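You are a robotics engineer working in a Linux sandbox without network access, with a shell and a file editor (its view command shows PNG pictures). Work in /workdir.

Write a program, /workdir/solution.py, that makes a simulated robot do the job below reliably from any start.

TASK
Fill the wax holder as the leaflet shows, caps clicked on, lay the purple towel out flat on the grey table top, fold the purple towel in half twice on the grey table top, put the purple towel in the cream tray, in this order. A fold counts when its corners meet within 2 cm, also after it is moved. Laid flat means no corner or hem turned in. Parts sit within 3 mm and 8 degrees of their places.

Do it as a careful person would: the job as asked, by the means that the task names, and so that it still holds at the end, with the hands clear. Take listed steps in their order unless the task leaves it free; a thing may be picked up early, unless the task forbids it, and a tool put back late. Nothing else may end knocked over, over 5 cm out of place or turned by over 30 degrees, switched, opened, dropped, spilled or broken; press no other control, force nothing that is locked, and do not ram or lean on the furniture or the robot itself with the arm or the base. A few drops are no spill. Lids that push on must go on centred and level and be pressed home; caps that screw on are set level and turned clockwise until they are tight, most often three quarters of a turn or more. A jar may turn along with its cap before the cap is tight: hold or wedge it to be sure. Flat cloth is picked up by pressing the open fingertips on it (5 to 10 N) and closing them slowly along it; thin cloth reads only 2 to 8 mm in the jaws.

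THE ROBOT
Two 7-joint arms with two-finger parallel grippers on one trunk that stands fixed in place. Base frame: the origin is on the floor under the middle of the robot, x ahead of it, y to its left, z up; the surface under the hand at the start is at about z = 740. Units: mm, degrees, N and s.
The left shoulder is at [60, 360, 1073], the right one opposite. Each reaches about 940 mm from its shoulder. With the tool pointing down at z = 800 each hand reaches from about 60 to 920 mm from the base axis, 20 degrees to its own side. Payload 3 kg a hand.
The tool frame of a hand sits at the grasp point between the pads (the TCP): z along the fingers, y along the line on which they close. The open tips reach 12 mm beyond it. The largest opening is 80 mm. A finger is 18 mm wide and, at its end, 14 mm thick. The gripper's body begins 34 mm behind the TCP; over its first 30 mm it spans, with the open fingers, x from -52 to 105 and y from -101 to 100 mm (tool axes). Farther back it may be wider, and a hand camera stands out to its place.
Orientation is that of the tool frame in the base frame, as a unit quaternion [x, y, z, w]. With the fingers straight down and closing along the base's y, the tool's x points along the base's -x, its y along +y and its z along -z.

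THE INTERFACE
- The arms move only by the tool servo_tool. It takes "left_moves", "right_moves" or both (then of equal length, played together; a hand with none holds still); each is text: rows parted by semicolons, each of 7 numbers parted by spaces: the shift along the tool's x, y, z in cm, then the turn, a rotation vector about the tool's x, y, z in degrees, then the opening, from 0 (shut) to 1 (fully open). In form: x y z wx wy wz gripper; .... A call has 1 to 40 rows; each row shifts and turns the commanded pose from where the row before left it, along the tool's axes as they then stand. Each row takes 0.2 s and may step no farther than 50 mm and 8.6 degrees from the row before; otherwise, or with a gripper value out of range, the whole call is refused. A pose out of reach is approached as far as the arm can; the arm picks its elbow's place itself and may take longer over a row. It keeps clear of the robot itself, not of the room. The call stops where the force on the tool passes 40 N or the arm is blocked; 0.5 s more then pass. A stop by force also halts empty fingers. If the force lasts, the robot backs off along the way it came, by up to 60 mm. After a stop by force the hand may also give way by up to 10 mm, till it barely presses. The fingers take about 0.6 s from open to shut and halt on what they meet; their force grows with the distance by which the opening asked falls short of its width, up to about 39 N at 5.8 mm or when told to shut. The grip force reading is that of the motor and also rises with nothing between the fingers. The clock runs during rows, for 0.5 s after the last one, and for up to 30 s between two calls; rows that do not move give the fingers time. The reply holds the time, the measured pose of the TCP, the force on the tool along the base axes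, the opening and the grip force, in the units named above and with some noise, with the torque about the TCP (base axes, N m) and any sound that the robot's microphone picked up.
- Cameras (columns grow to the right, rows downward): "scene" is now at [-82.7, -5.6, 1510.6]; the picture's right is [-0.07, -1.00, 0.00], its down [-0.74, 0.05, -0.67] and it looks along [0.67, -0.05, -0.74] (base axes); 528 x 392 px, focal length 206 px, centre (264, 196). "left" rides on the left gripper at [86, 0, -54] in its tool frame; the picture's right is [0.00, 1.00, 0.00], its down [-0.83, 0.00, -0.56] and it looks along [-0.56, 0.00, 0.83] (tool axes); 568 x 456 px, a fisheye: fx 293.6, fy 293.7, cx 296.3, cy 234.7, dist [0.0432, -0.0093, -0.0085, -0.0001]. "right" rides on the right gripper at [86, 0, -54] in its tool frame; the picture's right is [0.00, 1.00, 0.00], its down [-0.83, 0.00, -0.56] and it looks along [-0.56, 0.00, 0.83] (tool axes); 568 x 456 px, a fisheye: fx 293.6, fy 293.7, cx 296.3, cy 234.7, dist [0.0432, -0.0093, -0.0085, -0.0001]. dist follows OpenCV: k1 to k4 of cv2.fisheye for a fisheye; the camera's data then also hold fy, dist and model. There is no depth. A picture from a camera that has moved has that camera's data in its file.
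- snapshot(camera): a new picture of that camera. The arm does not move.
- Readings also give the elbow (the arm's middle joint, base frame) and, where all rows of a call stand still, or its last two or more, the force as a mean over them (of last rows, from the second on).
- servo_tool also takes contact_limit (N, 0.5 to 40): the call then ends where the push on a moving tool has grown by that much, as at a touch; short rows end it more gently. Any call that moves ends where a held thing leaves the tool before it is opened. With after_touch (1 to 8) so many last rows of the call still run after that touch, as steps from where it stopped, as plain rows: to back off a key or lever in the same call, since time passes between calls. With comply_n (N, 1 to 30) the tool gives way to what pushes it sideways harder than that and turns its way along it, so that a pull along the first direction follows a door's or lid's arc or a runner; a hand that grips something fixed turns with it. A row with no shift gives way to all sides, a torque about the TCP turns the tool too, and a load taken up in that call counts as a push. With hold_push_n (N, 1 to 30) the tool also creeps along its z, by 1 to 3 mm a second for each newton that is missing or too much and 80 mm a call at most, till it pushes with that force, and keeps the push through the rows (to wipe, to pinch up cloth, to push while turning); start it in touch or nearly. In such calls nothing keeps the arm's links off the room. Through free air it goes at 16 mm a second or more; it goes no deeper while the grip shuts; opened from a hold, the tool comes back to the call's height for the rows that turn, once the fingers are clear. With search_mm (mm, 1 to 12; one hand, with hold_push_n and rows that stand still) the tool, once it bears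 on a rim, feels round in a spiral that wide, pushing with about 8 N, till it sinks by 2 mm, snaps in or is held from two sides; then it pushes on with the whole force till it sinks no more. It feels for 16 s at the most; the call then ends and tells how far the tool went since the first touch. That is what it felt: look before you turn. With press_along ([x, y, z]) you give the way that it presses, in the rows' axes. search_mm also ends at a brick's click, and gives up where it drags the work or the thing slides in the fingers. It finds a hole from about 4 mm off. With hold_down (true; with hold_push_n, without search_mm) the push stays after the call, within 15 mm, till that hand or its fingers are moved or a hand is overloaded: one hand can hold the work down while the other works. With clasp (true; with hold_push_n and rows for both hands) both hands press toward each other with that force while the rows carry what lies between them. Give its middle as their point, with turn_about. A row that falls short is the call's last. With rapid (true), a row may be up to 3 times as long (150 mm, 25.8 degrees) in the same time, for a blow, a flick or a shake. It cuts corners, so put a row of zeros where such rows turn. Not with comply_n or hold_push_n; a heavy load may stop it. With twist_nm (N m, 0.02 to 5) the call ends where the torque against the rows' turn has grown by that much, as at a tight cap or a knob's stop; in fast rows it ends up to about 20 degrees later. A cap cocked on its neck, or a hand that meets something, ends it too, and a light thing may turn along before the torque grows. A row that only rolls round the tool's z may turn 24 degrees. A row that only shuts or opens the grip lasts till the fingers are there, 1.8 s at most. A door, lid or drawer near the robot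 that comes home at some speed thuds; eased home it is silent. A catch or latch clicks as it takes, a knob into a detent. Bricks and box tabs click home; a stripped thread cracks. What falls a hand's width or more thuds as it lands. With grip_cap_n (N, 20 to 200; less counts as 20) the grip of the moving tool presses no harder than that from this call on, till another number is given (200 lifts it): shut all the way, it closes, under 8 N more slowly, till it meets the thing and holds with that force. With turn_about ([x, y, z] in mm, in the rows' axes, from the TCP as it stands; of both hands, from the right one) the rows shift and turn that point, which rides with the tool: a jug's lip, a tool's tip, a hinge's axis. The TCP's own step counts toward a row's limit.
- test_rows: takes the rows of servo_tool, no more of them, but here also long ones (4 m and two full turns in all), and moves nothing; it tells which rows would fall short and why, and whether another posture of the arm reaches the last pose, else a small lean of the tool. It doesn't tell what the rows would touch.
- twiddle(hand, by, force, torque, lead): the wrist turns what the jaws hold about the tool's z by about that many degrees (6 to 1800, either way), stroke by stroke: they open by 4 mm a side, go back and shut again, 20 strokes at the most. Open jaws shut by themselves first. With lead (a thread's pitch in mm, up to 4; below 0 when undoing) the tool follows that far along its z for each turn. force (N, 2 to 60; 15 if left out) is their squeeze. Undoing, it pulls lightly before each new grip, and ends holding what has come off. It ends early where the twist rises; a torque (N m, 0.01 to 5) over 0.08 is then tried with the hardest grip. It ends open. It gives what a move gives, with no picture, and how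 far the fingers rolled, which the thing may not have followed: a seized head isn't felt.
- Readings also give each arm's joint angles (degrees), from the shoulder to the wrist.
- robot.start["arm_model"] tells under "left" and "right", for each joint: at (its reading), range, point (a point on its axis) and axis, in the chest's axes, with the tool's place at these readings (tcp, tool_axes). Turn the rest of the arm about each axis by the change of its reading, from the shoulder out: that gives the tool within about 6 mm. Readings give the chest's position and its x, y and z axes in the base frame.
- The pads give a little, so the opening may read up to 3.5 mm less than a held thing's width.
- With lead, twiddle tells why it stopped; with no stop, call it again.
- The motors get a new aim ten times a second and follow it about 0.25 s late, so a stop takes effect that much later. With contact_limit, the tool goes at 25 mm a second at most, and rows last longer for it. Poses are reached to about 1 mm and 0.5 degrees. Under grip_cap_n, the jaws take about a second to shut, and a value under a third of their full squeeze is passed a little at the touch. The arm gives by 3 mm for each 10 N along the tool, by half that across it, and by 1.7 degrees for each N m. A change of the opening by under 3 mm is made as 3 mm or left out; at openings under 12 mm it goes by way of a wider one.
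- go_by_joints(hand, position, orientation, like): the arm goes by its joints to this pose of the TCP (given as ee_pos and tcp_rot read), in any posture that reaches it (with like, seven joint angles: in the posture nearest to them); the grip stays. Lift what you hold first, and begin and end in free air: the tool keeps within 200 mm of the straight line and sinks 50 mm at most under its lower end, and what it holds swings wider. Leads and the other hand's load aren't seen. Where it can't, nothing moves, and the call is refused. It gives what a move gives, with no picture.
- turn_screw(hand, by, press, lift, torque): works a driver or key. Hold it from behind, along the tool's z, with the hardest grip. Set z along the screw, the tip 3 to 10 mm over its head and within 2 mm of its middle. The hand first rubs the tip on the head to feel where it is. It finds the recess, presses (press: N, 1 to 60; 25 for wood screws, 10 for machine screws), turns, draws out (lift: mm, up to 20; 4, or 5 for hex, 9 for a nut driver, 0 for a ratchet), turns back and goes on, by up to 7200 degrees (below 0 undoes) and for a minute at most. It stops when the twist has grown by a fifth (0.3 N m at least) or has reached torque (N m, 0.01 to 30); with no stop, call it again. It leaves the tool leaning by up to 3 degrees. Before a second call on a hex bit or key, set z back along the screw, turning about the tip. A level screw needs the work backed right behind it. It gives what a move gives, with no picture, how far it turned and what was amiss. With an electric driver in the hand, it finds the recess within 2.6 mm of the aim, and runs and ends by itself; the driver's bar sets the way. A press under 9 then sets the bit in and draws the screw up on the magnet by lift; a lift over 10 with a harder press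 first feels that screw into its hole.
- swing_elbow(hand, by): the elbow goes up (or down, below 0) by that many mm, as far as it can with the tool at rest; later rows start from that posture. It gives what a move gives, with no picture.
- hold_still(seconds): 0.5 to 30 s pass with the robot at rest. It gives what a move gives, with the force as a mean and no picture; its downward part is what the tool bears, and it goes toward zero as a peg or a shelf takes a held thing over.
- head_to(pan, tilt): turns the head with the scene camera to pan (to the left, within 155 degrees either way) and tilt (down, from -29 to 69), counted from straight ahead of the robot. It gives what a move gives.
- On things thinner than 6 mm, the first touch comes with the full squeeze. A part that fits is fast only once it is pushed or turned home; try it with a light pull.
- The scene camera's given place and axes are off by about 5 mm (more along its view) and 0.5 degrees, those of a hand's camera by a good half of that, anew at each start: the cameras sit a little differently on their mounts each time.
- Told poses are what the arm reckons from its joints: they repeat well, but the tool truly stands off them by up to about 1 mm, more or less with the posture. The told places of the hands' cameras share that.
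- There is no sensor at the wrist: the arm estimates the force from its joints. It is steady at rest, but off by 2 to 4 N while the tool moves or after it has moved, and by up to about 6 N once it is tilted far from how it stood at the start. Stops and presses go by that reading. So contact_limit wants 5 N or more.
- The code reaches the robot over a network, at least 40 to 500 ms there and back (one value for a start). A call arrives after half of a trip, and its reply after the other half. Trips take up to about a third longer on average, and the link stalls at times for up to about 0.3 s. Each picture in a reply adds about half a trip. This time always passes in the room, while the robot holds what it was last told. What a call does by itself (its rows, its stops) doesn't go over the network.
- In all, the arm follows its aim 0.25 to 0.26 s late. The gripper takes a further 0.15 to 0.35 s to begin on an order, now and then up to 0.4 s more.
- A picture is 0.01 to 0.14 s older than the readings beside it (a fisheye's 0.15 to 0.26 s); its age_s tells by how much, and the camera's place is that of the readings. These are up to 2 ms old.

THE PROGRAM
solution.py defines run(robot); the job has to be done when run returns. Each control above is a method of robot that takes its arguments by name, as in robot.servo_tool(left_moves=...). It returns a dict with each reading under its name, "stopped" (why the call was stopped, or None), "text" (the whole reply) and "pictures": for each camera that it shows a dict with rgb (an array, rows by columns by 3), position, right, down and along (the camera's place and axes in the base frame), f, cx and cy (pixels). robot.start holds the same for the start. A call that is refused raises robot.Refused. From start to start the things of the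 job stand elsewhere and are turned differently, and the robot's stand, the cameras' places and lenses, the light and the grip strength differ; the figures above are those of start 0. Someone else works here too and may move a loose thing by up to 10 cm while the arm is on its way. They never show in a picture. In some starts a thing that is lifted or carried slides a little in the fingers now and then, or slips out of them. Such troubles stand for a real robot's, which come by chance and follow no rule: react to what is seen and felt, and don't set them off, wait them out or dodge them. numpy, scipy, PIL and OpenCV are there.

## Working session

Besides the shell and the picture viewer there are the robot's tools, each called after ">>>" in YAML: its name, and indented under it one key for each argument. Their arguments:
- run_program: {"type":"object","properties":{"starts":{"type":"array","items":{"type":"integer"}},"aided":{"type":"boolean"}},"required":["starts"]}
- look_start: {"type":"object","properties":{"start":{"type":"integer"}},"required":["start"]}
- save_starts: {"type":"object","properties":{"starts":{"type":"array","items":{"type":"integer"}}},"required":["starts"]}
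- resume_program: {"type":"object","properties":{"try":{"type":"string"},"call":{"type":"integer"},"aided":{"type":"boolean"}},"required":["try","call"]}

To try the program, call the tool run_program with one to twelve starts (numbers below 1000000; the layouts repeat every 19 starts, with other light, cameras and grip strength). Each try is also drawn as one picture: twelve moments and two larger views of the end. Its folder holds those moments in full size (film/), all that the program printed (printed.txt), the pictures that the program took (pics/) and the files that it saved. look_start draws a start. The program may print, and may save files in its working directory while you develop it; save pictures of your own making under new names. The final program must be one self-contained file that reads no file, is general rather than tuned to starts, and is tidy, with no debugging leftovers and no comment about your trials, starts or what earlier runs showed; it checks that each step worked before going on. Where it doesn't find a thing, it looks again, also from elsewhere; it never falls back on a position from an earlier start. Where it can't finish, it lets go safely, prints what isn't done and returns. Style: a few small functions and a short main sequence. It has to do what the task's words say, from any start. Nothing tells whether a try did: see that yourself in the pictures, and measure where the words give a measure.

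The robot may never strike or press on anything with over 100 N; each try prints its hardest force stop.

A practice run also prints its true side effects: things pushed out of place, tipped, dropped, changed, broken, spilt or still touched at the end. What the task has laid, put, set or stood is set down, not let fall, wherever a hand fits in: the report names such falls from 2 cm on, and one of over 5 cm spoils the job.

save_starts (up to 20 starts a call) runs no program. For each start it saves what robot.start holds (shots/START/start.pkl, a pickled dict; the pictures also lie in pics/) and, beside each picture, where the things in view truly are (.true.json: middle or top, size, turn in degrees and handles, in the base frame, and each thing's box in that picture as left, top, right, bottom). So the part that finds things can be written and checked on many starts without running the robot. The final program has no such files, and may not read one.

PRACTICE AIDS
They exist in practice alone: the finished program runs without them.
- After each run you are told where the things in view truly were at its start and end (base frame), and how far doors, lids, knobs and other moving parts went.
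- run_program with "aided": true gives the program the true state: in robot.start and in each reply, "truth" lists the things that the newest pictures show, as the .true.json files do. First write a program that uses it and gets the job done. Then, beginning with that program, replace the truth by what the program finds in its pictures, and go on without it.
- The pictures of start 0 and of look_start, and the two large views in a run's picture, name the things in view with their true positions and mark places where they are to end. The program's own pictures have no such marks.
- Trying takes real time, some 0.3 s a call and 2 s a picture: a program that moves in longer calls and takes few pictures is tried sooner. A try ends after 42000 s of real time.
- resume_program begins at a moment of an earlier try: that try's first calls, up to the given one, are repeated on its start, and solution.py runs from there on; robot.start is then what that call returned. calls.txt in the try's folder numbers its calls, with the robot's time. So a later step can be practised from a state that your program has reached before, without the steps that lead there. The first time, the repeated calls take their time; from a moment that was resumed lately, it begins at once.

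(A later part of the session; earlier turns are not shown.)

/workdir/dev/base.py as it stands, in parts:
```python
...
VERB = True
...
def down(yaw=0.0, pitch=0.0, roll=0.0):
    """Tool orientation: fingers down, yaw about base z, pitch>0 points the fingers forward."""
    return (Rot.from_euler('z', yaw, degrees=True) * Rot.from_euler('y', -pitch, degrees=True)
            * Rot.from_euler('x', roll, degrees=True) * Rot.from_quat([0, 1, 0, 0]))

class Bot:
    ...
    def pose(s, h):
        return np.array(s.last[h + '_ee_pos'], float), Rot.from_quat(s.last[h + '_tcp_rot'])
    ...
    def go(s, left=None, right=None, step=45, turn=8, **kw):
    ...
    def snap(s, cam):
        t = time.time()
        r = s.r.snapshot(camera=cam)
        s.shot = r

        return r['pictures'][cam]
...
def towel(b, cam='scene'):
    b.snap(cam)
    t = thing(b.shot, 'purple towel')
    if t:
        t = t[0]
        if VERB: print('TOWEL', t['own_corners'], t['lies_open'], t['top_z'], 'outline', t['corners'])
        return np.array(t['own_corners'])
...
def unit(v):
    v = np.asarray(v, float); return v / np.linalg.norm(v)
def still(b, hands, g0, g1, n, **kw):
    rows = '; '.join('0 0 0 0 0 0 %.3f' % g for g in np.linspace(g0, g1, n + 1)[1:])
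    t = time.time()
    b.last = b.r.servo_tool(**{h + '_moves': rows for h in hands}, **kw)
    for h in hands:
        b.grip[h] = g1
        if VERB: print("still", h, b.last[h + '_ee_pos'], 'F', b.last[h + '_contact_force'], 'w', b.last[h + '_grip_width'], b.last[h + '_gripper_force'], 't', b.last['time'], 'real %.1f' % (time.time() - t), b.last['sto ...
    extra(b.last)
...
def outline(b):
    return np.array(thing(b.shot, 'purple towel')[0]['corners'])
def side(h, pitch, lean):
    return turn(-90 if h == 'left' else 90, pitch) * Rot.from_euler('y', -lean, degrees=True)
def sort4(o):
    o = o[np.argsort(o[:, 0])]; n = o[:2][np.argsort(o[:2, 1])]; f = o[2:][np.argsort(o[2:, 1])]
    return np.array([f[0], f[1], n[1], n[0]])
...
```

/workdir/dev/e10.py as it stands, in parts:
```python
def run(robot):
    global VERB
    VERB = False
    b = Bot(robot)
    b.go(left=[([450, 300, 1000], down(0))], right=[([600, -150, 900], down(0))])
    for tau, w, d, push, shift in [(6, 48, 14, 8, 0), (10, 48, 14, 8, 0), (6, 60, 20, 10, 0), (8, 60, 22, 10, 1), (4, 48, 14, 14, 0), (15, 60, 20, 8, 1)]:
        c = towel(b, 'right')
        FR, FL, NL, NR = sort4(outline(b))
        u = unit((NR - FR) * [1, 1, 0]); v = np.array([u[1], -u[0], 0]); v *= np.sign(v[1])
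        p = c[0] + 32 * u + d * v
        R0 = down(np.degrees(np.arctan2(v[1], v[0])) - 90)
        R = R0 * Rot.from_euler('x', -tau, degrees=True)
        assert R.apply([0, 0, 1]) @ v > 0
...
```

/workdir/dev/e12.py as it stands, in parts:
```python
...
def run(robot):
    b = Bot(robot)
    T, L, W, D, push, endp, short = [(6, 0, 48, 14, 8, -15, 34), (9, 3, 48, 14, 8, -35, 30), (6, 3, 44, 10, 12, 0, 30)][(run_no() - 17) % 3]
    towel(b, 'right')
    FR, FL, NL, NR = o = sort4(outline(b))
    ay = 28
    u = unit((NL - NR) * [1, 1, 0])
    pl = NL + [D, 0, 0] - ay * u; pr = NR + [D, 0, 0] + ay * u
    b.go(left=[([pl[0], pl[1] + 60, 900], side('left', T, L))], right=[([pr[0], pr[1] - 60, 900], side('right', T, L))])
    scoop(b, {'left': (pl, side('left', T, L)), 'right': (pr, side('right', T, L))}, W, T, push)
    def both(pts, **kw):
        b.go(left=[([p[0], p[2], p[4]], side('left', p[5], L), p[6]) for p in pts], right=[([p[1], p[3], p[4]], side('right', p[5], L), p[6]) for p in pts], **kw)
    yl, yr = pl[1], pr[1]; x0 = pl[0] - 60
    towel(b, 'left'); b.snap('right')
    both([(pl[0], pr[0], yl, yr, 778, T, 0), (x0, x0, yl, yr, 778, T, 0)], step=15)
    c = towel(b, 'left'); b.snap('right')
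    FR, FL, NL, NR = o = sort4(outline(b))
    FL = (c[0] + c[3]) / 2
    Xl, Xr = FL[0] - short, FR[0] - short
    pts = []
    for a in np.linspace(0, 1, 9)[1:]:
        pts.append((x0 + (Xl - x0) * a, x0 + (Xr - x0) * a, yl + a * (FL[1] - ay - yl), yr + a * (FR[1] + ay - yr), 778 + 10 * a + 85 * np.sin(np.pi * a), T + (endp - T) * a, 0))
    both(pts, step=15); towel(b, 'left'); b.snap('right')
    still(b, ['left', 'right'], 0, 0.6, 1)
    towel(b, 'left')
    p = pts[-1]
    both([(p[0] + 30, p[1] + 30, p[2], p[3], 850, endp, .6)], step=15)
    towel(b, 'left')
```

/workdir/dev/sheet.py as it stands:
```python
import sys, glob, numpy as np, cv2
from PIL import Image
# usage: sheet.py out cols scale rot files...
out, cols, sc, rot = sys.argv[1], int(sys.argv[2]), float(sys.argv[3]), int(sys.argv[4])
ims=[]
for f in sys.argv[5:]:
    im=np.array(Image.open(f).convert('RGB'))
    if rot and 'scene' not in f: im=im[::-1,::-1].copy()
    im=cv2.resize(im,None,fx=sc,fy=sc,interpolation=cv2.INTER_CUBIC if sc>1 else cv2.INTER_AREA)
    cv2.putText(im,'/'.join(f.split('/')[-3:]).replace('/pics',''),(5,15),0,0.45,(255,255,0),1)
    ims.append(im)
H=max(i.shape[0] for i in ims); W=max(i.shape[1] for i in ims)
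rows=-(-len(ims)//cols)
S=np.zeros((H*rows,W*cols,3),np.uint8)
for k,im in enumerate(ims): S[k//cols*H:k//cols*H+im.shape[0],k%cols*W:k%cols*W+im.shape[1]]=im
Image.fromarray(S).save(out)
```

>>> resume_program:
  try: "runs/016_start0"
  call: 82
  aided: true

```text
start 0: the program ran to its end; ended at 128 s after 17 calls; force stops 0; side effects: none; picture: runs/018_start0/film.png
truly, at the start (base frame, mm): wooden holder middle [481.0, 319.0, 757.0], turned -90.0 degrees; yellow wax cartridge middle [759.0, 122.0, 800.0], turned 152.0 degrees; pink wax cartridge middle [592.0, 348.0, 800.0], turned -95.0 degrees; green oil bottle middle [751.0, 357.0, 788.0], turned -103.0 degrees; blue talc shaker middle [667.0, 192.0, 780.0], turned 85.0 degrees; cartridge cap middle [614.0, 282.0, 753.0], turned -4.0 degrees; cartridge cap middle [600.0, 142.0, 753.0], turned -19.0 degrees; talc cap middle [625.0, 460.0, 748.0], turned -159.0 degrees; purple towel middle [575.0, -109.0, 766.0], its own corners [[517.0, -181.0, 743.0], [609.0, -105.0, 742.0], [653.0, 21.0, 756.0], [438.0, -98.0, 744.0]], 27% lying open; grey table top top [760.0, -50.0, 740.0], turned -90.0 degrees; cream tray inside top [565.0, -385.0, 744.0], turned -90.0 degrees; cream tray middle [565.0, -385.0, 754.0], turned -90.0 degrees; waxing leaflet middle [933.0, 91.0, 873.0], turned -82.0 degrees
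truly, at the end (base frame, mm): wooden holder middle [481.0, 319.0, 757.0], turned -90.0 degrees; yellow wax cartridge middle [759.0, 122.0, 800.0], turned 152.0 degrees; pink wax cartridge middle [592.0, 348.0, 800.0], turned -95.0 degrees; green oil bottle middle [751.0, 357.0, 788.0], turned -103.0 degrees; blue talc shaker middle [667.0, 192.0, 780.0], turned 85.0 degrees; cartridge cap middle [614.0, 282.0, 753.0], turned -4.0 degrees; cartridge cap middle [600.0, 142.0, 753.0], turned -19.0 degrees; talc cap middle [625.0, 460.0, 748.0], turned -159.0 degrees; purple towel middle [547.0, -47.0, 766.0], its own corners [[561.0, 47.0, 743.0], [549.0, 50.0, 760.0], [579.0, 45.0, 751.0], [551.0, 57.0, 749.0]], 18% lying open; grey table top top [760.0, -50.0, 740.0], turned -90.0 degrees; cream tray inside top [565.0, -385.0, 744.0], turned -90.0 degrees; cream tray middle [565.0, -385.0, 754.0], turned -90.0 degrees; waxing leaflet middle [933.0, 91.0, 873.0], turned -82.0 degrees
o left n 8 aim [534.7  27.  761.9] at [535.4, 26.6, 763.2] F [-2.3, 0.2, 3.1] w 47.7 0.1 t 113.0 real 2.0 None []
go right n 8 aim [ 533.3 -122.   761.9] at [533.8, -121.5, 763.2] F [-0.9, 0.1, 1.6] w 48.4 0.2 t 113.0 real 2.0 None []
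still left [535.7, 26.4, 761.3] F [-2.9, -0.1, 5.2] w 47.7 0.1 t 114.4 real 3.5 None
still right [534.0, -121.4, 760.7] F [-1.0, -1.0, 5.7] w 48.4 0.0 t 114.4 real 3.5 None
still left [536.4, 25.6, 762.7] F [1.0, -1.0, 7.8] w 9.6 36.9 t 116.9 real 10.9 None
still right [534.8, -120.9, 764.2] F [-0.5, 0.2, 10.5] w 11.5 34.8 t 116.9 real 10.9 None
TOWEL [[657.0, 47.0, 743.0], [626.0, 52.0, 769.0], [667.0, 44.0, 755.0], [647.0, 58.0, 750.0]] 0.24 793.0 outline [[651.0, -151.0, 756.0], [667.0, 44.0, 755.0], [526.0, 51.0, 760.0], [526.0, -144.0, 757.0]]
go left n 6 aim [474.7  27.  778. ] at [474.3, 27.6, 772.7] F [0.2, -4.0, 1.0] w 9.0 39.3 t 118.9 real 8.2 None []
go right n 6 aim [ 474.7 -122.   778. ] at [473.8, -121.3, 773.9] F [0.6, 1.8, 2.7] w 9.6 28.2 t 118.9 real 8.2 None []
TOWEL [[594.0, 48.0, 743.0], [564.0, 52.0, 769.0], [604.0, 44.0, 753.0], [585.0, 59.0, 750.0]] 0.24 793.0 outline [[589.0, -150.0, 756.0], [604.0, 44.0, 753.0], [464.0, 53.0, 771.0], [466.0, -145.0, 767.0]]
go left n 17 aim [559.5  25.5 788. ] at [559.9, 24.7, 790.2] F [0.0, -3.4, 3.4] w 8.7 37.6 t 123.5 real 21.0 None []
go right n 17 aim [ 559. -122.  788.] at [559.1, -122.3, 789.1] F [0.5, 1.5, 4.2] w 9.6 26.8 t 123.5 real 21.0 None []
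TOWEL [[561.0, 47.0, 742.0], [550.0, 49.0, 756.0], [580.0, 44.0, 746.0], [552.0, 57.0, 749.0]] 0.16 809.0 outline [[614.0, -125.0, 743.0], [580.0, 44.0, 746.0], [498.0, 49.0, 762.0], [504.0, -149.0, 743.0]]
still left [558.2, 25.0, 788.7] F [-0.2, -1.6, -0.1] w 47.7 0.1 t 126.1 real 8.0 None
still right [560.0, -123.3, 788.7] F [-1.3, -1.4, 2.0] w 48.4 0.0 t 126.1 real 8.0 None
TOWEL [[561.0, 47.0, 743.0], [549.0, 49.0, 761.0], [579.0, 46.0, 751.0], [551.0, 57.0, 749.0]] 0.18 807.0 outline [[616.0, -124.0, 743.0], [582.0, 50.0, 787.0], [494.0, 49.0, 760.0], [505.0, -149.0, 743.0]]
go left n 5 aim [589.5  25.5 850. ] at [589.6, 26.2, 850.5] F [-0.8, -0.9, -0.3] w 47.7 0.0 t 127.8 real 3.9 None []
go right n 5 aim [ 589. -122.  850.] at [587.9, -121.9, 847.8] F [-0.6, -1.7, -0.5] w 48.4 0.0 t 127.8 real 3.9 None []
TOWEL [[561.0, 47.0, 743.0], [549.0, 50.0, 760.0], [579.0, 45.0, 751.0], [551.0, 57.0, 749.0]] 0.18 814.0 outline [[616.0, -123.0, 743.0], [584.0, 53.0, 777.0], [494.0, 49.0, 759.0], [506.0, -150.0, 743.0]]
```

>>> resume_program:
  try: "runs/016_start0"
  call: 82
  aided: true

```text
start 0: the program ran to its end; ended at 129 s after 17 calls; force stops 0; side effects: none; picture: runs/019_start0/film.png
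truly, at the start (base frame, mm): wooden holder middle [481.0, 319.0, 757.0], turned -90.0 degrees; yellow wax cartridge middle [759.0, 122.0, 800.0], turned 152.0 degrees; pink wax cartridge middle [592.0, 348.0, 800.0], turned -95.0 degrees; green oil bottle middle [751.0, 357.0, 788.0], turned -103.0 degrees; blue talc shaker middle [667.0, 192.0, 780.0], turned 85.0 degrees; cartridge cap middle [614.0, 282.0, 753.0], turned -4.0 degrees; cartridge cap middle [600.0, 142.0, 753.0], turned -19.0 degrees; talc cap middle [625.0, 460.0, 748.0], turned -159.0 degrees; purple towel middle [575.0, -109.0, 766.0], its own corners [[517.0, -181.0, 743.0], [609.0, -105.0, 742.0], [653.0, 21.0, 756.0], [438.0, -98.0, 744.0]], 27% lying open; grey table top top [760.0, -50.0, 740.0], turned -90.0 degrees; cream tray inside top [565.0, -385.0, 744.0], turned -90.0 degrees; cream tray middle [565.0, -385.0, 754.0], turned -90.0 degrees; waxing leaflet middle [933.0, 91.0, 873.0], turned -82.0 degrees
truly, at the end (base frame, mm): wooden holder middle [481.0, 319.0, 757.0], turned -90.0 degrees; yellow wax cartridge middle [759.0, 122.0, 800.0], turned 152.0 degrees; pink wax cartridge middle [592.0, 348.0, 800.0], turned -95.0 degrees; green oil bottle middle [751.0, 357.0, 788.0], turned -103.0 degrees; blue talc shaker middle [667.0, 192.0, 780.0], turned 85.0 degrees; cartridge cap middle [614.0, 282.0, 753.0], turned -4.0 degrees; cartridge cap middle [600.0, 142.0, 753.0], turned -19.0 degrees; talc cap middle [625.0, 460.0, 748.0], turned -159.0 degrees; purple towel middle [545.0, -48.0, 767.0], its own corners [[565.0, 45.0, 743.0], [536.0, 51.0, 756.0], [566.0, 43.0, 751.0], [555.0, 53.0, 749.0]], 16% lying open; grey table top top [760.0, -50.0, 740.0], turned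 -90.0 degrees; cream tray inside top [565.0, -385.0, 744.0], turned -90.0 degrees; cream tray middle [565.0, -385.0, 754.0], turned -90.0 degrees; waxing leaflet middle [933.0, 91.0, 873.0], turned -82.0 degrees
]
go left n 8 aim [530.7  27.  759.8] at [530.5, 26.4, 762.7] F [-3.0, -0.7, 6.2] w 43.4 0.1 t 113.2 real 3.1 None []
go right n 8 aim [ 529.3 -122.   759.8] at [530.5, -120.6, 761.9] F [-2.3, -0.4, 5.7] w 44.3 0.0 t 113.2 real 3.1 None []
still left [530.9, 26.1, 761.6] F [-3.9, -0.4, 10.7] w 43.4 0.1 t 114.5 real 2.6 None
still right [530.6, -120.6, 760.9] F [-2.5, -2.2, 10.1] w 44.3 0.0 t 114.5 real 2.6 None
still left [531.5, 23.9, 764.3] F [-2.4, -3.5, 12.8] w 7.4 37.7 t 116.4 real 5.7 None
still right [531.2, -120.3, 761.6] F [-2.3, -0.9, 12.4] w 10.8 38.8 t 116.4 real 5.7 None
TOWEL [[660.0, 46.0, 743.0], [624.0, 53.0, 767.0], [669.0, 43.0, 755.0], [650.0, 57.0, 750.0]] 0.25 789.0 outline [[649.0, -153.0, 756.0], [669.0, 43.0, 755.0], [518.0, 45.0, 751.0], [525.0, -148.0, 742.0]]
go left n 6 aim [470.7  27.  778. ] at [470.0, 28.1, 772.0] F [0.5, -6.0, 1.2] w 6.2 33.1 t 118.4 real 8.9 None []
go right n 6 aim [ 470.7 -122.   778. ] at [469.5, -121.1, 773.4] F [0.9, 5.1, 1.7] w 9.3 39.0 t 118.4 real 8.9 None []
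TOWEL [[599.0, 48.0, 743.0], [560.0, 56.0, 768.0], [603.0, 46.0, 754.0], [589.0, 58.0, 750.0]] 0.25 786.0 outline [[591.0, -152.0, 755.0], [603.0, 46.0, 754.0], [458.0, 50.0, 756.0], [465.0, -149.0, 753.0]]
go left n 17 aim [564.  25. 788.] at [563.8, 25.7, 788.7] F [0.3, -5.0, 2.5] w 5.9 31.7 t 122.7 real 15.2 None []
go right n 17 aim [ 561. -124.  788.] at [562.5, -123.6, 791.4] F [0.2, 3.2, 8.5] w 8.7 38.5 t 122.7 real 15.2 None []
TOWEL [[575.0, 45.0, 743.0], [545.0, 53.0, 754.0], [577.0, 43.0, 753.0], [564.0, 54.0, 749.0]] 0.13 798.0 outline [[573.0, -155.0, 745.0], [577.0, 52.0, 760.0], [511.0, 49.0, 753.0], [519.0, -155.0, 742.0]]
still left [562.4, 25.0, 790.5] F [0.6, -0.1, 0.9] w 47.7 0.1 t 127.1 real 17.4 None
still right [561.9, -123.0, 795.2] F [-0.1, -0.2, -0.1] w 47.7 0.2 t 127.1 real 17.4 None
TOWEL [[564.0, 44.0, 743.0], [535.0, 51.0, 755.0], [565.0, 43.0, 751.0], [554.0, 53.0, 749.0]] 0.15 810.0 outline [[574.0, -155.0, 748.0], [576.0, 53.0, 768.0], [485.0, 40.0, 762.0], [521.0, -157.0, 749.0]]
go left n 5 aim [594.  25. 850.] at [594.7, 27.0, 847.9] F [0.0, -0.7, -0.8] w 48.0 0.0 t 128.8 real 4.1 None []
go right n 5 aim [ 591. -124.  850.] at [588.9, -126.8, 842.9] F [0.1, -1.2, 0.3] w 47.7 0.0 t 128.8 real 4.1 None []
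TOWEL [[565.0, 45.0, 743.0], [536.0, 51.0, 756.0], [566.0, 43.0, 751.0], [555.0, 53.0, 749.0]] 0.16 817.0 outline [[574.0, -155.0, 747.0], [579.0, 54.0, 766.0], [489.0, 41.0, 768.0], [521.0, -157.0, 750.0]]
```

```bash
cd /workdir && sed -n '55,70p' runs/016_start0/calls.txt; sed -i 's/^def run(robot):\n    b = Bot(robot)//' dev/e12.py; python3 - <<'EOF'
s=open('/workdir/dev/e12.py').read()
s=s.replace("    b = Bot(robot)\n","    global VERB\n    VERB = False\n    b = Bot(robot)\n").replace("- 17","- 20")
s=s.replace("    towel(b, 'left'); b.snap('right')\n    both([(pl","    rep(b, 'scooped'); b.snap('right')\n    both([(pl")
s=s.replace("c = towel(b, 'left'); b.snap('right')","c = rep(b, 'dragged'); b.snap('right')")
s=s.replace("both(pts, step=15); towel(b, 'left'); b.snap('right')","both(pts, step=15); rep(b, 'over'); b.snap('right')")
s=s.replace("1)\n    towel(b, 'left')\n","1)\n    rep(b, 'opened')\n").replace("step=15)\n    towel(b, 'left')","step=15)\n    rep(b, 'end')")
s+='''
def rep(b, tag, cam='left'):
    c = towel(b, cam); l = b.last
    print(tag, 'L', np.round(l['left_ee_pos']), l['left_grip_width'], 'R', np.round(l['right_ee_pos']), l['right_grip_width'], l['stopped'] and 'STOP', 'own', c.astype(int).tolist(), 'outl', sort4(outline(b))[:, :2].astype(int).tolist())
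    return c
'''
open('/workdir/dev/e12.py','w').write(s)
EOF
cat dev/base.py dev/e12.py > solution.py
```

```text
55 73.0 s servo_tool
56 76.0 s servo_tool
57 76.0 s snapshot
58 76.2 s snapshot
59 76.3 s snapshot
60 78.5 s servo_tool
61 79.7 s servo_tool
62 83.5 s servo_tool
63 87.3 s servo_tool
64 87.4 s snapshot
65 90.4 s servo_tool
66 92.7 s servo_tool
67 94.0 s servo_tool
68 95.3 s servo_tool
69 98.5 s servo_tool
70 98.5 s snapshot
```

>>> resume_program:
  try: "runs/016_start0"
  call: 64
  aided: true

```text
start 0: the program ran to its end; ended at 112 s after 17 calls; force stops 0; side effects: none; picture: runs/020_start0/film.png
truly, at the start (base frame, mm): wooden holder middle [481.0, 319.0, 757.0], turned -90.0 degrees; yellow wax cartridge middle [759.0, 122.0, 800.0], turned 152.0 degrees; pink wax cartridge middle [592.0, 348.0, 800.0], turned -95.0 degrees; green oil bottle middle [751.0, 357.0, 788.0], turned -103.0 degrees; blue talc shaker middle [667.0, 192.0, 780.0], turned 85.0 degrees; cartridge cap middle [614.0, 282.0, 753.0], turned -4.0 degrees; cartridge cap middle [600.0, 142.0, 753.0], turned -19.0 degrees; talc cap middle [625.0, 460.0, 748.0], turned -159.0 degrees; purple towel middle [575.0, -109.0, 766.0], its own corners [[517.0, -181.0, 743.0], [609.0, -105.0, 742.0], [653.0, 21.0, 756.0], [438.0, -98.0, 744.0]], 27% lying open; grey table top top [760.0, -50.0, 740.0], turned -90.0 degrees; cream tray inside top [565.0, -385.0, 744.0], turned -90.0 degrees; cream tray middle [565.0, -385.0, 754.0], turned -90.0 degrees; waxing leaflet middle [933.0, 91.0, 873.0], turned -82.0 degrees
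truly, at the end (base frame, mm): wooden holder middle [481.0, 319.0, 757.0], turned -90.0 degrees; yellow wax cartridge middle [759.0, 122.0, 800.0], turned 152.0 degrees; pink wax cartridge middle [592.0, 348.0, 800.0], turned -95.0 degrees; green oil bottle middle [751.0, 357.0, 788.0], turned -103.0 degrees; blue talc shaker middle [667.0, 192.0, 780.0], turned 85.0 degrees; cartridge cap middle [614.0, 282.0, 753.0], turned -4.0 degrees; cartridge cap middle [600.0, 142.0, 753.0], turned -19.0 degrees; talc cap middle [625.0, 460.0, 748.0], turned -159.0 degrees; purple towel middle [595.0, -46.0, 753.0], its own corners [[674.0, 44.0, 743.0], [647.0, 50.0, 770.0], [683.0, 46.0, 754.0], [661.0, 56.0, 751.0]], 27% lying open; grey table top top [760.0, -50.0, 740.0], turned -90.0 degrees; cream tray inside top [565.0, -385.0, 744.0], turned -90.0 degrees; waxing leaflet middle [933.0, 91.0, 873.0], turned -82.0 degrees; cream tray middle [565.0, -385.0, 754.0], turned -90.0 degrees
scooped L [460.  28. 759.] 6.5 R [ 446. -115.  757.] 10.5 None own [[731, 33, 743], [449, 51, 745], [453, 54, 753], [724, 42, 757]] outl [[707, -165], [724, 42], [461, 63], [445, -141]]
dragged L [398.  32. 774.] 6.2 R [ 398. -117.  775.] 9.9 None own [[674, 44, 743], [387, 54, 761], [392, 58, 769], [661, 54, 757]] outl [[658, -152], [674, 44], [398, 66], [396, -143]]
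over L [633.  20. 788.] 6.2 R [ 624. -125.  788.] 9.9 None own [[674, 44, 743], [619, 42, 779], [624, 47, 787], [661, 55, 755]] outl [[659, -152], [674, 44], [525, 56], [526, -149]]
opened L [633.  21. 787.] 47.7 R [ 624. -125.  788.] 47.7 None own [[674, 44, 743], [634, 43, 791], [642, 42, 798], [661, 56, 753]] outl [[659, -152], [674, 44], [525, 56], [524, -149]]
end L [663.  21. 850.] 47.7 R [ 654. -124.  850.] 47.7 None own [[674, 44, 743], [647, 50, 770], [683, 46, 754], [661, 56, 751]] outl [[659, -152], [683, 46], [525, 56], [523, -149]]
```

>>> resume_program:
  try: "runs/016_start0"
  call: 64
  aided: true

```text
start 0: the program ran to its end; ended at 109 s after 17 calls; force stops 0; side effects: none; picture: runs/021_start0/film.png
truly, at the start (base frame, mm): wooden holder middle [481.0, 319.0, 757.0], turned -90.0 degrees; yellow wax cartridge middle [759.0, 122.0, 800.0], turned 152.0 degrees; pink wax cartridge middle [592.0, 348.0, 800.0], turned -95.0 degrees; green oil bottle middle [751.0, 357.0, 788.0], turned -103.0 degrees; blue talc shaker middle [667.0, 192.0, 780.0], turned 85.0 degrees; cartridge cap middle [614.0, 282.0, 753.0], turned -4.0 degrees; cartridge cap middle [600.0, 142.0, 753.0], turned -19.0 degrees; talc cap middle [625.0, 460.0, 748.0], turned -159.0 degrees; purple towel middle [575.0, -109.0, 766.0], its own corners [[517.0, -181.0, 743.0], [609.0, -105.0, 742.0], [653.0, 21.0, 756.0], [438.0, -98.0, 744.0]], 27% lying open; grey table top top [760.0, -50.0, 740.0], turned -90.0 degrees; cream tray inside top [565.0, -385.0, 744.0], turned -90.0 degrees; cream tray middle [565.0, -385.0, 754.0], turned -90.0 degrees; waxing leaflet middle [933.0, 91.0, 873.0], turned -82.0 degrees
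truly, at the end (base frame, mm): wooden holder middle [481.0, 319.0, 757.0], turned -90.0 degrees; yellow wax cartridge middle [759.0, 122.0, 800.0], turned 152.0 degrees; pink wax cartridge middle [592.0, 348.0, 800.0], turned -95.0 degrees; blue talc shaker middle [667.0, 192.0, 780.0], turned 85.0 degrees; cartridge cap middle [614.0, 282.0, 753.0], turned -4.0 degrees; cartridge cap middle [600.0, 142.0, 753.0], turned -19.0 degrees; talc cap middle [625.0, 460.0, 748.0], turned -159.0 degrees; purple towel middle [592.0, -45.0, 752.0], its own corners [[669.0, 46.0, 743.0], [639.0, 50.0, 771.0], [676.0, 49.0, 758.0], [659.0, 57.0, 749.0]], 27% lying open; grey table top top [760.0, -50.0, 740.0], turned -90.0 degrees; cream tray inside top [565.0, -385.0, 744.0], turned -90.0 degrees; waxing leaflet middle [933.0, 91.0, 873.0], turned -82.0 degrees; cream tray middle [565.0, -385.0, 754.0], turned -90.0 degrees
scooped L [460.  29. 758.] 5.0 R [ 446. -116.  757.] 10.8 None own [[730, 34, 743], [454, 49, 744], [455, 53, 749], [723, 43, 757]] outl [[707, -164], [723, 43], [460, 63], [444, -142]]
dragged L [397.  31. 774.] 5.0 R [ 398. -118.  775.] 10.8 None own [[670, 46, 743], [391, 52, 760], [391, 56, 765], [659, 55, 756]] outl [[659, -152], [670, 46], [396, 66], [397, -143]]
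over L [636.  24. 788.] 4.7 R [ 628. -124.  788.] 10.2 None own [[669, 46, 743], [620, 44, 781], [624, 49, 786], [659, 57, 753]] outl [[660, -151], [669, 46], [520, 54], [520, -150]]
opened L [634.  24. 789.] 48.0 R [ 628. -124.  788.] 48.0 None own [[669, 46, 743], [631, 46, 783], [640, 41, 799], [659, 57, 752]] outl [[659, -151], [659, 57], [517, 54], [519, -150]]
end L [666.  23. 850.] 48.0 R [ 659. -124.  850.] 48.0 None own [[669, 46, 743], [639, 50, 771], [676, 49, 758], [659, 57, 749]] outl [[659, -151], [676, 49], [517, 54], [519, -150]]
```

>>> resume_program:
  try: "runs/016_start0"
  call: 64
  aided: true

```text
start 0: the program ran to its end; ended at 108 s after 17 calls; force stops 0; side effects: none; picture: runs/022_start0/film.png
truly, at the start (base frame, mm): wooden holder middle [481.0, 319.0, 757.0], turned -90.0 degrees; yellow wax cartridge middle [759.0, 122.0, 800.0], turned 152.0 degrees; pink wax cartridge middle [592.0, 348.0, 800.0], turned -95.0 degrees; green oil bottle middle [751.0, 357.0, 788.0], turned -103.0 degrees; blue talc shaker middle [667.0, 192.0, 780.0], turned 85.0 degrees; cartridge cap middle [614.0, 282.0, 753.0], turned -4.0 degrees; cartridge cap middle [600.0, 142.0, 753.0], turned -19.0 degrees; talc cap middle [625.0, 460.0, 748.0], turned -159.0 degrees; purple towel middle [575.0, -109.0, 766.0], its own corners [[517.0, -181.0, 743.0], [609.0, -105.0, 742.0], [653.0, 21.0, 756.0], [438.0, -98.0, 744.0]], 27% lying open; grey table top top [760.0, -50.0, 740.0], turned -90.0 degrees; cream tray inside top [565.0, -385.0, 744.0], turned -90.0 degrees; cream tray middle [565.0, -385.0, 754.0], turned -90.0 degrees; waxing leaflet middle [933.0, 91.0, 873.0], turned -82.0 degrees
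truly, at the end (base frame, mm): wooden holder middle [481.0, 319.0, 757.0], turned -90.0 degrees; yellow wax cartridge middle [759.0, 122.0, 800.0], turned 152.0 degrees; pink wax cartridge middle [592.0, 348.0, 800.0], turned -95.0 degrees; green oil bottle middle [751.0, 357.0, 788.0], turned -103.0 degrees; blue talc shaker middle [667.0, 192.0, 780.0], turned 85.0 degrees; cartridge cap middle [614.0, 282.0, 753.0], turned -4.0 degrees; cartridge cap middle [600.0, 142.0, 753.0], turned -19.0 degrees; talc cap middle [625.0, 460.0, 748.0], turned -159.0 degrees; purple towel middle [590.0, -53.0, 754.0], its own corners [[673.0, 45.0, 743.0], [493.0, -66.0, 743.0], [676.0, 49.0, 751.0], [654.0, 56.0, 750.0]], 29% lying open; grey table top top [760.0, -50.0, 740.0], turned -90.0 degrees; cream tray inside top [565.0, -385.0, 744.0], turned -90.0 degrees; waxing leaflet middle [933.0, 91.0, 873.0], turned -82.0 degrees; cream tray middle [565.0, -385.0, 754.0], turned -90.0 degrees
scooped L [457.  29. 758.] 4.3 R [ 444. -115.  757.] 4.7 None own [[731, 32, 743], [444, 51, 743], [457, 53, 758], [722, 41, 757]] outl [[706, -165], [731, 32], [444, 51], [439, -150]]
dragged L [393.  29. 774.] 4.0 R [ 392. -117.  773.] 4.7 None own [[673, 45, 743], [377, 44, 743], [391, 53, 774], [654, 54, 757]] outl [[661, -151], [673, 45], [377, 44], [389, -151]]
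over L [634.  23. 787.] 4.0 R [ 631. -123.  789.] 4.3 None own [[673, 45, 743], [497, -66, 743], [631, 46, 787], [654, 56, 754]] outl [[662, -151], [673, 45], [521, 46], [524, -151]]
opened L [633.  25. 786.] 47.7 R [ 631. -125.  788.] 48.4 None own [[673, 45, 743], [493, -66, 743], [653, 42, 796], [654, 56, 754]] outl [[662, -151], [673, 45], [518, 46], [523, -151]]
end L [663.  21. 850.] 47.7 R [ 662. -123.  850.] 48.4 None own [[673, 45, 743], [493, -66, 743], [676, 49, 751], [654, 56, 750]] outl [[662, -151], [676, 49], [518, 46], [523, -151]]
```

```bash
cd /workdir && ls runs/020_start0/pics | grep png; python3 dev/sheet.py dev/a.png 3 0.9 1 $(ls runs/020_start0/pics/*_left.png | tail -5) $(ls runs/020_start0/pics/*_right.png | tail -1) $(ls runs/021_start0/pics/*_left.png | tail -5 | sed -n '1p;3p;5p')
```

```text
083_right.png
084_right.png
091_left.png
092_right.png
094_left.png
095_right.png
098_left.png
099_right.png
101_left.png
103_left.png
```

View /workdir/dev/a.png

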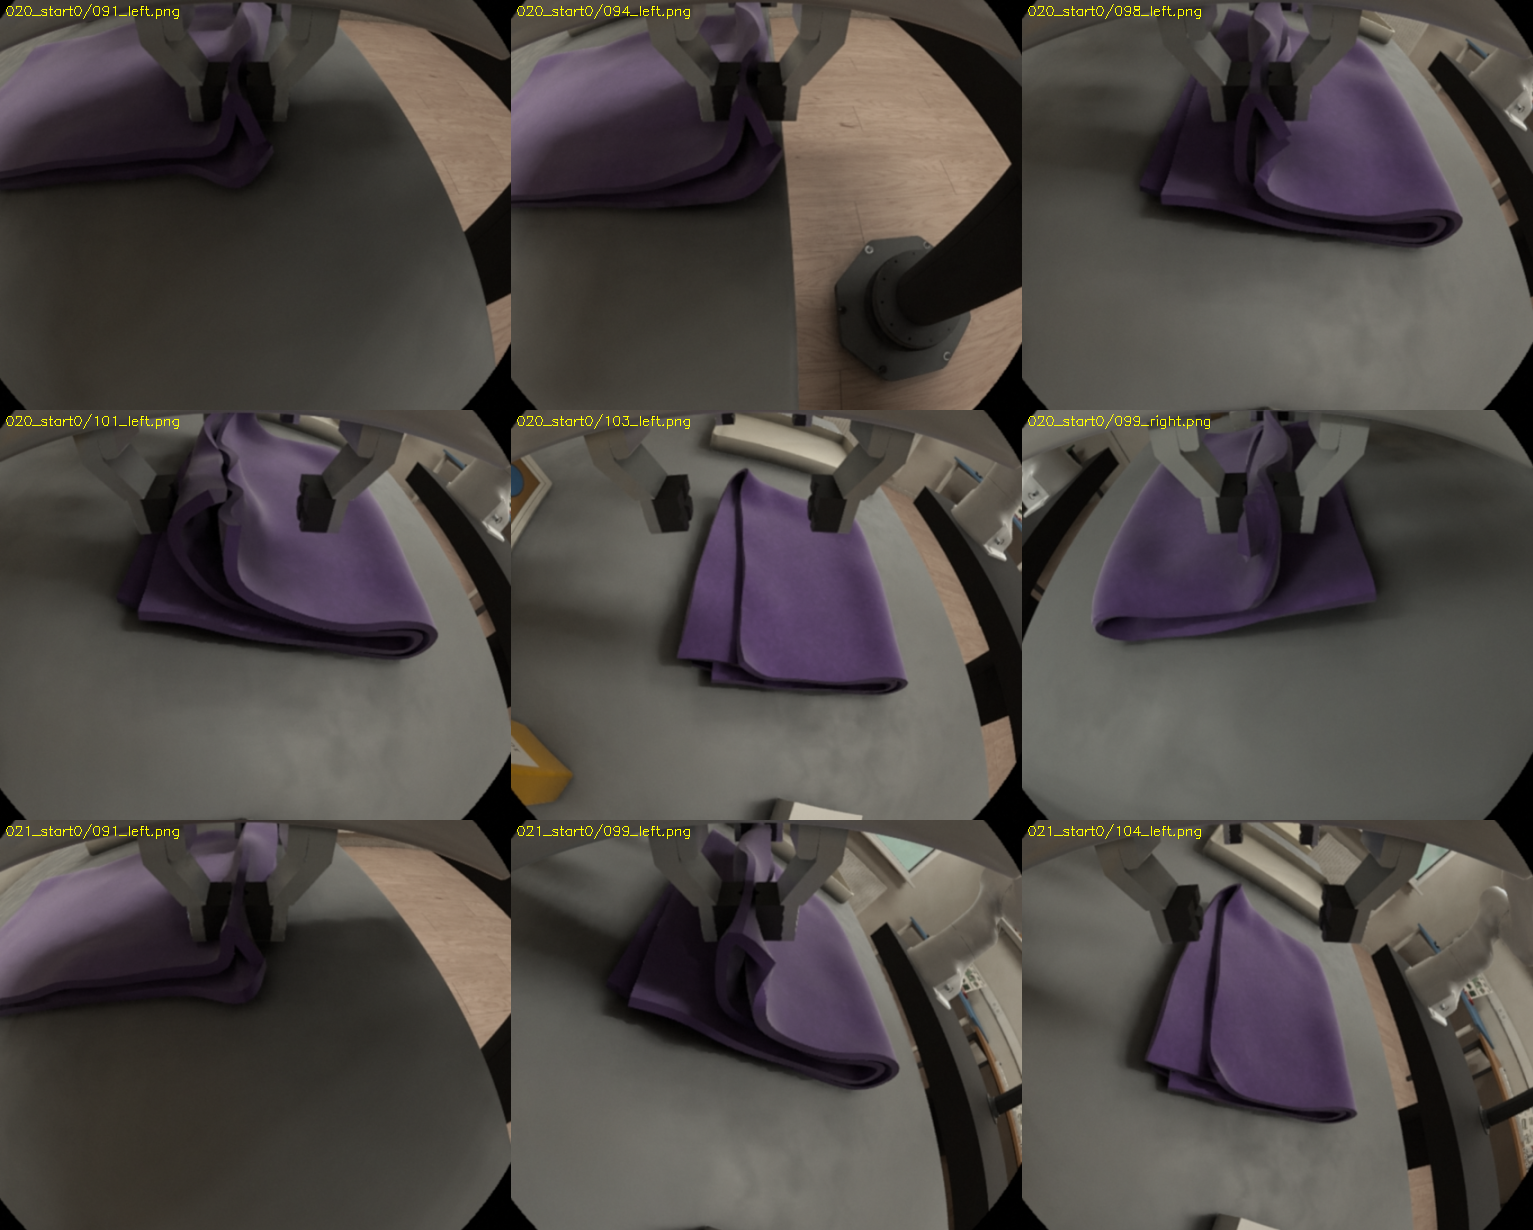

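```bash
cd /workdir && cat > dev/cl.py <<'EOF'
VERB = False
def run_no():
    import os
    return int(os.getcwd().split('/')[-1].split('_')[0])
def rep(b, tag, cam='left'):
    c = towel(b, cam); l = b.last
    if c is None: c = towel(b, 'scene')
    print(tag, 'L', np.round(l['left_ee_pos']).astype(int), l['left_grip_width'], 'R', np.round(l['right_ee_pos']).astype(int), l['right_grip_width'], 'STOP' if l['stopped'] else '', 'own', str(c.astype(int).tolist()).replace(' ', ''), 'outl', str(sort4(outline(b))[:, :2].astype(int).tolist()).replace(' ', ''), 'spread %.0f' % max(np.linalg.norm((p - q)[:2]) for p in c for q in c))
    return c
def scoop(b, aims, w, tau, push=8, z0=752):
    z = z0 + (w / 2 + 14) * np.sin(np.radians(tau))
    b.go(**{h: [([p[0], p[1], 840], R, w / 80), ([p[0], p[1], 790], R), ([p[0], p[1], z + 4], R, None, 4)] for h, (p, R) in aims.items()})
    still(b, list(aims), w / 80, w / 80, 4, hold_push_n=push)
    for k in range(3):
        still(b, list(aims), w / 80, 0, 1, hold_push_n=push)
        if not b.last['stopped']: break
def both(b, pts, L=0, **kw):
    b.go(left=[([p[0], p[2], p[4]], side('left', p[5], L), p[6]) for p in pts], right=[([p[1], p[3], p[4]], side('right', p[5], L), p[6]) for p in pts], **kw)
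def fold(b, ay, T, D, W, drag, short, dy, rise, zend, endp, push=8, L=0, z0=752):
    towel(b, 'right')
    FR, FL, NL, NR = sort4(outline(b))
    u = unit((NL - NR) * [1, 1, 0])
    pl = NL + [D, 0, 0] - ay * u; pr = NR + [D, 0, 0] + ay * u
    b.go(left=[([pl[0], pl[1] + 60, 900], side('left', T, L))], right=[([pr[0], pr[1] - 60, 900], side('right', T, L))])
    scoop(b, {'left': (pl, side('left', T, L)), 'right': (pr, side('right', T, L))}, W, T, push, z0)
    rep(b, 'scooped'); b.snap('right')
    yl, yr = pl[1], pr[1]; x0 = pl[0] - drag
    both(b, [(pl[0], pr[0], yl, yr, 776, T, 0), (x0, x0, yl, yr, 776, T, 0)], L, step=15)
    c = rep(b, 'dragged'); b.snap('right')
    FR, FL, NL, NR = sort4(outline(b))
    Xl, Xr = FL[0] - short[0], FR[0] - short[1]
    pts = []
    for a in np.linspace(0, 1, 9)[1:]:
        pts.append((x0 + (Xl - x0) * a, x0 + (Xr - x0) * a, yl + a * (FL[1] - ay - yl + dy), yr + a * (FR[1] + ay - yr + dy), 776 + (zend - 776) * a + rise * np.sin(np.pi * a), T + (endp - T) * a, 0))
    both(b, pts, L, step=16); rep(b, 'over'); b.snap('right')
    still(b, ['left', 'right'], 0, 0.5, 1)
    p = pts[-1]
    both(b, [(p[0] + 20, p[1] + 20, p[2], p[3], 850, endp, .5)], L, step=15)
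    rep(b, 'end')
    b.go(left=[([470, 220, 950], down(-50, 10), 1)], right=[([590, -50, 920], down(0, -20), 1)])
    rep(b, 'view', 'right')
def spin(b, to, by=97):
    towel(b, 'right')
    FR, FL, NL, NR = o = sort4(outline(b)); m = o.mean(0)
    v = unit(((FL + NL) - (FR + NR)) * [1, 1, 0])
    yaw = np.degrees(np.arctan2(v[1], v[0])) - 90
    b.go(left=[([450, 280, 950], down(-50, 10))], right=[([m[0], m[1], 850], down(yaw), 1), ([m[0], m[1], 785], down(yaw)), ([m[0], m[1], 762], down(yaw), None, 3)])
    still(b, ['right'], 1, 1, 3, hold_push_n=4)
    z = b.pose('right')[0][2]
    b.go(right=[([*to, z], down(by))], turn=6, hold_push_n=4)
    b.go(right=[([*to, 850], down(by)), ([560, -50, 950], down(0, -20), 1)])
    rep(b, 'spun', 'right')
EOF
cat > dev/e13.py <<'EOF'
def run(robot):
    b = Bot(robot)
    b.go(left=[([470, 220, 950], down(-50, 10), 1)], right=[([590, -50, 1000], down(0, -20), 1)])
    fold(b, 36, 0, 14, 48, 120, (35, 35), -13, 110, 770, 0, 7, z0=754)
    spin(b, (580, -50), 101)
    fold(b, 28, 6, 18, 52, 40, (34, 34), 0, 85, 788, -15)
EOF
cat dev/base.py dev/cl.py dev/e13.py > solution.py
```

```text
(no output)
```

>>> resume_program:
  try: "runs/005_start0"
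  call: 35
  aided: true

```text
start 0: the program ran to its end; ended at 112 s after 43 calls; force stops 0; side effects: none; picture: runs/023_start0/film.png
truly, at the start (base frame, mm): wooden holder middle [481.0, 319.0, 757.0], turned -90.0 degrees; yellow wax cartridge middle [759.0, 122.0, 800.0], turned 152.0 degrees; pink wax cartridge middle [592.0, 348.0, 800.0], turned -95.0 degrees; green oil bottle middle [751.0, 357.0, 788.0], turned -103.0 degrees; blue talc shaker middle [667.0, 192.0, 780.0], turned 85.0 degrees; cartridge cap middle [614.0, 282.0, 753.0], turned -4.0 degrees; cartridge cap middle [600.0, 142.0, 753.0], turned -19.0 degrees; talc cap middle [625.0, 460.0, 748.0], turned -159.0 degrees; purple towel middle [575.0, -109.0, 766.0], its own corners [[517.0, -181.0, 743.0], [609.0, -105.0, 742.0], [653.0, 21.0, 756.0], [438.0, -98.0, 744.0]], 27% lying open; grey table top top [760.0, -50.0, 740.0], turned -90.0 degrees; cream tray inside top [565.0, -385.0, 744.0], turned -90.0 degrees; cream tray middle [565.0, -385.0, 754.0], turned -90.0 degrees; waxing leaflet middle [933.0, 91.0, 873.0], turned -82.0 degrees
truly, at the end (base frame, mm): wooden holder middle [481.0, 319.0, 757.0], turned -90.0 degrees; yellow wax cartridge middle [759.0, 122.0, 800.0], turned 152.0 degrees; pink wax cartridge middle [592.0, 348.0, 800.0], turned -95.0 degrees; green oil bottle middle [751.0, 357.0, 788.0], turned -103.0 degrees; blue talc shaker middle [667.0, 192.0, 780.0], turned 85.0 degrees; cartridge cap middle [614.0, 282.0, 753.0], turned -4.0 degrees; cartridge cap middle [600.0, 142.0, 753.0], turned -19.0 degrees; talc cap middle [625.0, 460.0, 748.0], turned -159.0 degrees; purple towel middle [612.0, -48.0, 753.0],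 its own corners [[673.0, 51.0, 743.0], [683.0, 48.0, 768.0], [697.0, 42.0, 751.0], [681.0, 52.0, 749.0]], 27% lying open; grey table top top [760.0, -50.0, 740.0], turned -90.0 degrees; cream tray inside top [565.0, -385.0, 744.0], turned -90.0 degrees; waxing leaflet middle [933.0, 91.0, 873.0], turned -82.0 degrees; cream tray middle [565.0, -385.0, 754.0], turned -90.0 degrees
scooped L [408  47 756] 4.3 R [ 413 -172  755] 4.3  own [[795,-195,743],[783,99,743],[393,78,746],[398,-197,743]] outl [[795,-195],[783,99],[393,78],[398,-197]] spread 486
dragged L [286  48 774] 4.3 R [ 286 -172  773] 4.3  own [[669,-194,743],[659,103,743],[272,80,765],[273,-198,759]] outl [[669,-194],[659,103],[272,80],[277,-202]] spread 489
over L [623  53 772] 4.3 R [ 634 -173  770] 4.3  own [[671,-193,743],[659,103,743],[608,84,762],[619,-197,756]] outl [[671,-193],[659,103],[455,93],[464,-200]] spread 303
end L [645  54 850] 40.3 R [ 654 -171  850] 40.3  own [[671,-193,743],[659,103,743],[662,90,752],[669,-204,759]] outl [[669,-204],[659,103],[455,93],[464,-200]] spread 307
view L [469 220 950] 80.0 R [589 -50 919] 80.0  own [[671,-193,743],[659,103,743],[662,90,752],[669,-204,759]] outl [[669,-204],[659,103],[455,93],[464,-200]] spread 307
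spun L [450 280 950] 80.0 R [560 -51 948] 80.0  own [[730,35,743],[440,56,743],[453,57,754],[741,35,753]] outl [[709,-160],[741,35],[440,56],[432,-149]] spread 302
scooped L [458  28 758] 6.8 R [ 454 -121  757] 10.8  own [[714,50,743],[441,42,743],[458,56,767],[723,48,758]] outl [[710,-156],[723,48],[447,53],[444,-142]] spread 282
dragged L [416  28 773] 6.8 R [ 416 -122  772] 9.6  own [[673,51,743],[402,48,755],[419,55,784],[680,50,758]] outl [[672,-155],[680,50],[407,55],[407,-143]] spread 278
over L [646  21 788] 6.8 R [ 637 -126  788] 9.6  own [[673,51,743],[627,42,776],[654,47,797],[681,52,751]] outl [[672,-155],[681,52],[541,55],[541,-151]] spread 55
end L [666  22 850] 39.7 R [ 659 -127  850] 39.7  own [[673,51,743],[683,48,768],[697,42,751],[681,52,749]] outl [[676,-156],[697,42],[540,55],[539,-151]] spread 26
view L [471 220 952] 79.7 R [590 -51 920] 79.7  own [[673,51,743],[683,48,768],[697,42,751],[681,52,749]] outl [[676,-156],[697,42],[540,55],[539,-151]] spread 26
```

```bash
cd /workdir && tail -3 runs/023_start0/calls.txt; cat >> dev/cl.py <<'EOF'
def carry(b, tray, T=6, D=20, W=56, off=0):
    rep(b, 'before', 'right')
    FR, FL, NL, NR = sort4(outline(b))
    p = (NL + NR) / 2 + [D, off, 0]
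    R = side('right', T, 0)
    b.go(left=[([450, 280, 950], down(-50, 10))], right=[([p[0], p[1], 900], R)])
    scoop(b, {'right': (p, R)}, W, T, 8, 757)
    rep(b, 'scooped')
    b.go(right=[([p[0] + 40, p[1], 830], R), ([p[0] + 100, p[1], 950], R)], step=20)
    rep(b, 'hanging')
    R = down(0)
    x, y = tray
    b.go(right=[([x, y - 55, 950], R)], step=25, turn=6)
    rep(b, 'over')
    b.go(right=[([x, y - 55, 900], R), ([x, y - 25, 850], R), ([x, y + 15, 800], R), ([x, y + 45, 775], R)], step=15)
    rep(b, 'down'); b.snap('right')
    still(b, ['right'], 0, 0.5, 1)
    b.go(right=[([x, y + 50, 850], R), ([x, y, 930], down(0, -20), 1)], step=20)
    rep(b, 'end', 'right')
EOF
cat > dev/e14.py <<'EOF'
def run(robot):
    b = Bot(robot)
    carry(b, (565, -385))
EOF
cat dev/base.py dev/cl.py dev/e14.py > solution.py
```

```text
76 108.8 s snapshot
77 111.8 s servo_tool
78 111.9 s snapshot
```

>>> resume_program:
  try: "runs/023_start0"
  call: 78
  aided: true

```text
start 0: the program ran to its end; ended at 137 s after 16 calls; force stops 0; side effects: none; picture: runs/024_start0/film.png
truly, at the start (base frame, mm): wooden holder middle [481.0, 319.0, 757.0], turned -90.0 degrees; yellow wax cartridge middle [759.0, 122.0, 800.0], turned 152.0 degrees; pink wax cartridge middle [592.0, 348.0, 800.0], turned -95.0 degrees; green oil bottle middle [751.0, 357.0, 788.0], turned -103.0 degrees; blue talc shaker middle [667.0, 192.0, 780.0], turned 85.0 degrees; cartridge cap middle [614.0, 282.0, 753.0], turned -4.0 degrees; cartridge cap middle [600.0, 142.0, 753.0], turned -19.0 degrees; talc cap middle [625.0, 460.0, 748.0], turned -159.0 degrees; purple towel middle [575.0, -109.0, 766.0], its own corners [[517.0, -181.0, 743.0], [609.0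, -105.0, 742.0], [653.0, 21.0, 756.0], [438.0, -98.0, 744.0]], 27% lying open; grey table top top [760.0, -50.0, 740.0], turned -90.0 degrees; cream tray inside top [565.0, -385.0, 744.0], turned -90.0 degrees; cream tray middle [565.0, -385.0, 754.0], turned -90.0 degrees; waxing leaflet middle [933.0, 91.0, 873.0], turned -82.0 degrees
truly, at the end (base frame, mm): wooden holder middle [481.0, 319.0, 757.0], turned -90.0 degrees; yellow wax cartridge middle [759.0, 122.0, 800.0], turned 152.0 degrees; pink wax cartridge middle [592.0, 348.0, 800.0], turned -95.0 degrees; green oil bottle middle [751.0, 357.0, 788.0], turned -103.0 degrees; blue talc shaker middle [667.0, 192.0, 780.0], turned 85.0 degrees; cartridge cap middle [614.0, 282.0, 753.0], turned -4.0 degrees; cartridge cap middle [600.0, 142.0, 753.0], turned -19.0 degrees; talc cap middle [625.0, 460.0, 748.0], turned -159.0 degrees; purple towel middle [566.0, -384.0, 761.0], its own corners [[638.0, -403.0, 746.0], [672.0, -437.0, 766.0], [661.0, -457.0, 748.0], [637.0, -474.0, 747.0]], 24% lying open; grey table top top [760.0, -50.0, 740.0], turned -90.0 degrees; cream tray inside top [565.0, -385.0, 744.0], turned -90.0 degrees; cream tray middle [565.0, -385.0, 754.0], turned -90.0 degrees
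before L [471 220 952] 79.7 R [590 -51 920] 79.7  own [[673,51,743],[683,48,768],[697,42,751],[681,52,749]] outl [[676,-156],[697,42],[540,55],[539,-151]] spread 26
scooped L [450 280 950] 79.7 R [563 -48 762] 16.7  own [[669,50,743],[666,45,772],[685,43,753],[677,50,750]] outl [[670,-152],[685,43],[529,36],[529,-139]] spread 19
hanging L [450 280 949] 79.7 R [659 -47 945] 16.1  own [[669,23,797],[715,48,856],[705,42,829],[689,26,806]] outl [[722,-126],[715,48],[637,39],[626,-138]] spread 52
over L [450 280 949] 79.7 R [ 565 -441  951] 13.6  own [[627,-420,799],[668,-497,876],[666,-484,848],[646,-475,821]] outl [[668,-497],[649,-429],[481,-393],[489,-481]] spread 87
down L [450 280 950] 79.7 R [ 565 -339  776] 13.6  own [[634,-393,746],[668,-427,770],[657,-447,749],[631,-464,747]] outl [[657,-447],[648,-314],[472,-309],[483,-454]] spread 71
end L [450 280 950] 79.7 R [ 566 -385  931] 79.7  own [[638,-403,746],[672,-437,766],[661,-457,748],[637,-474,747]] outl [[661,-457],[662,-316],[468,-313],[475,-456]] spread 71
```

```bash
cd /workdir && python3 dev/sheet.py dev/a.png 3 0.9 1 $(ls runs/024_start0/pics/*_left.png runs/024_start0/pics/*_right.png | sort | tail -6)
```

```text
(no output)
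```

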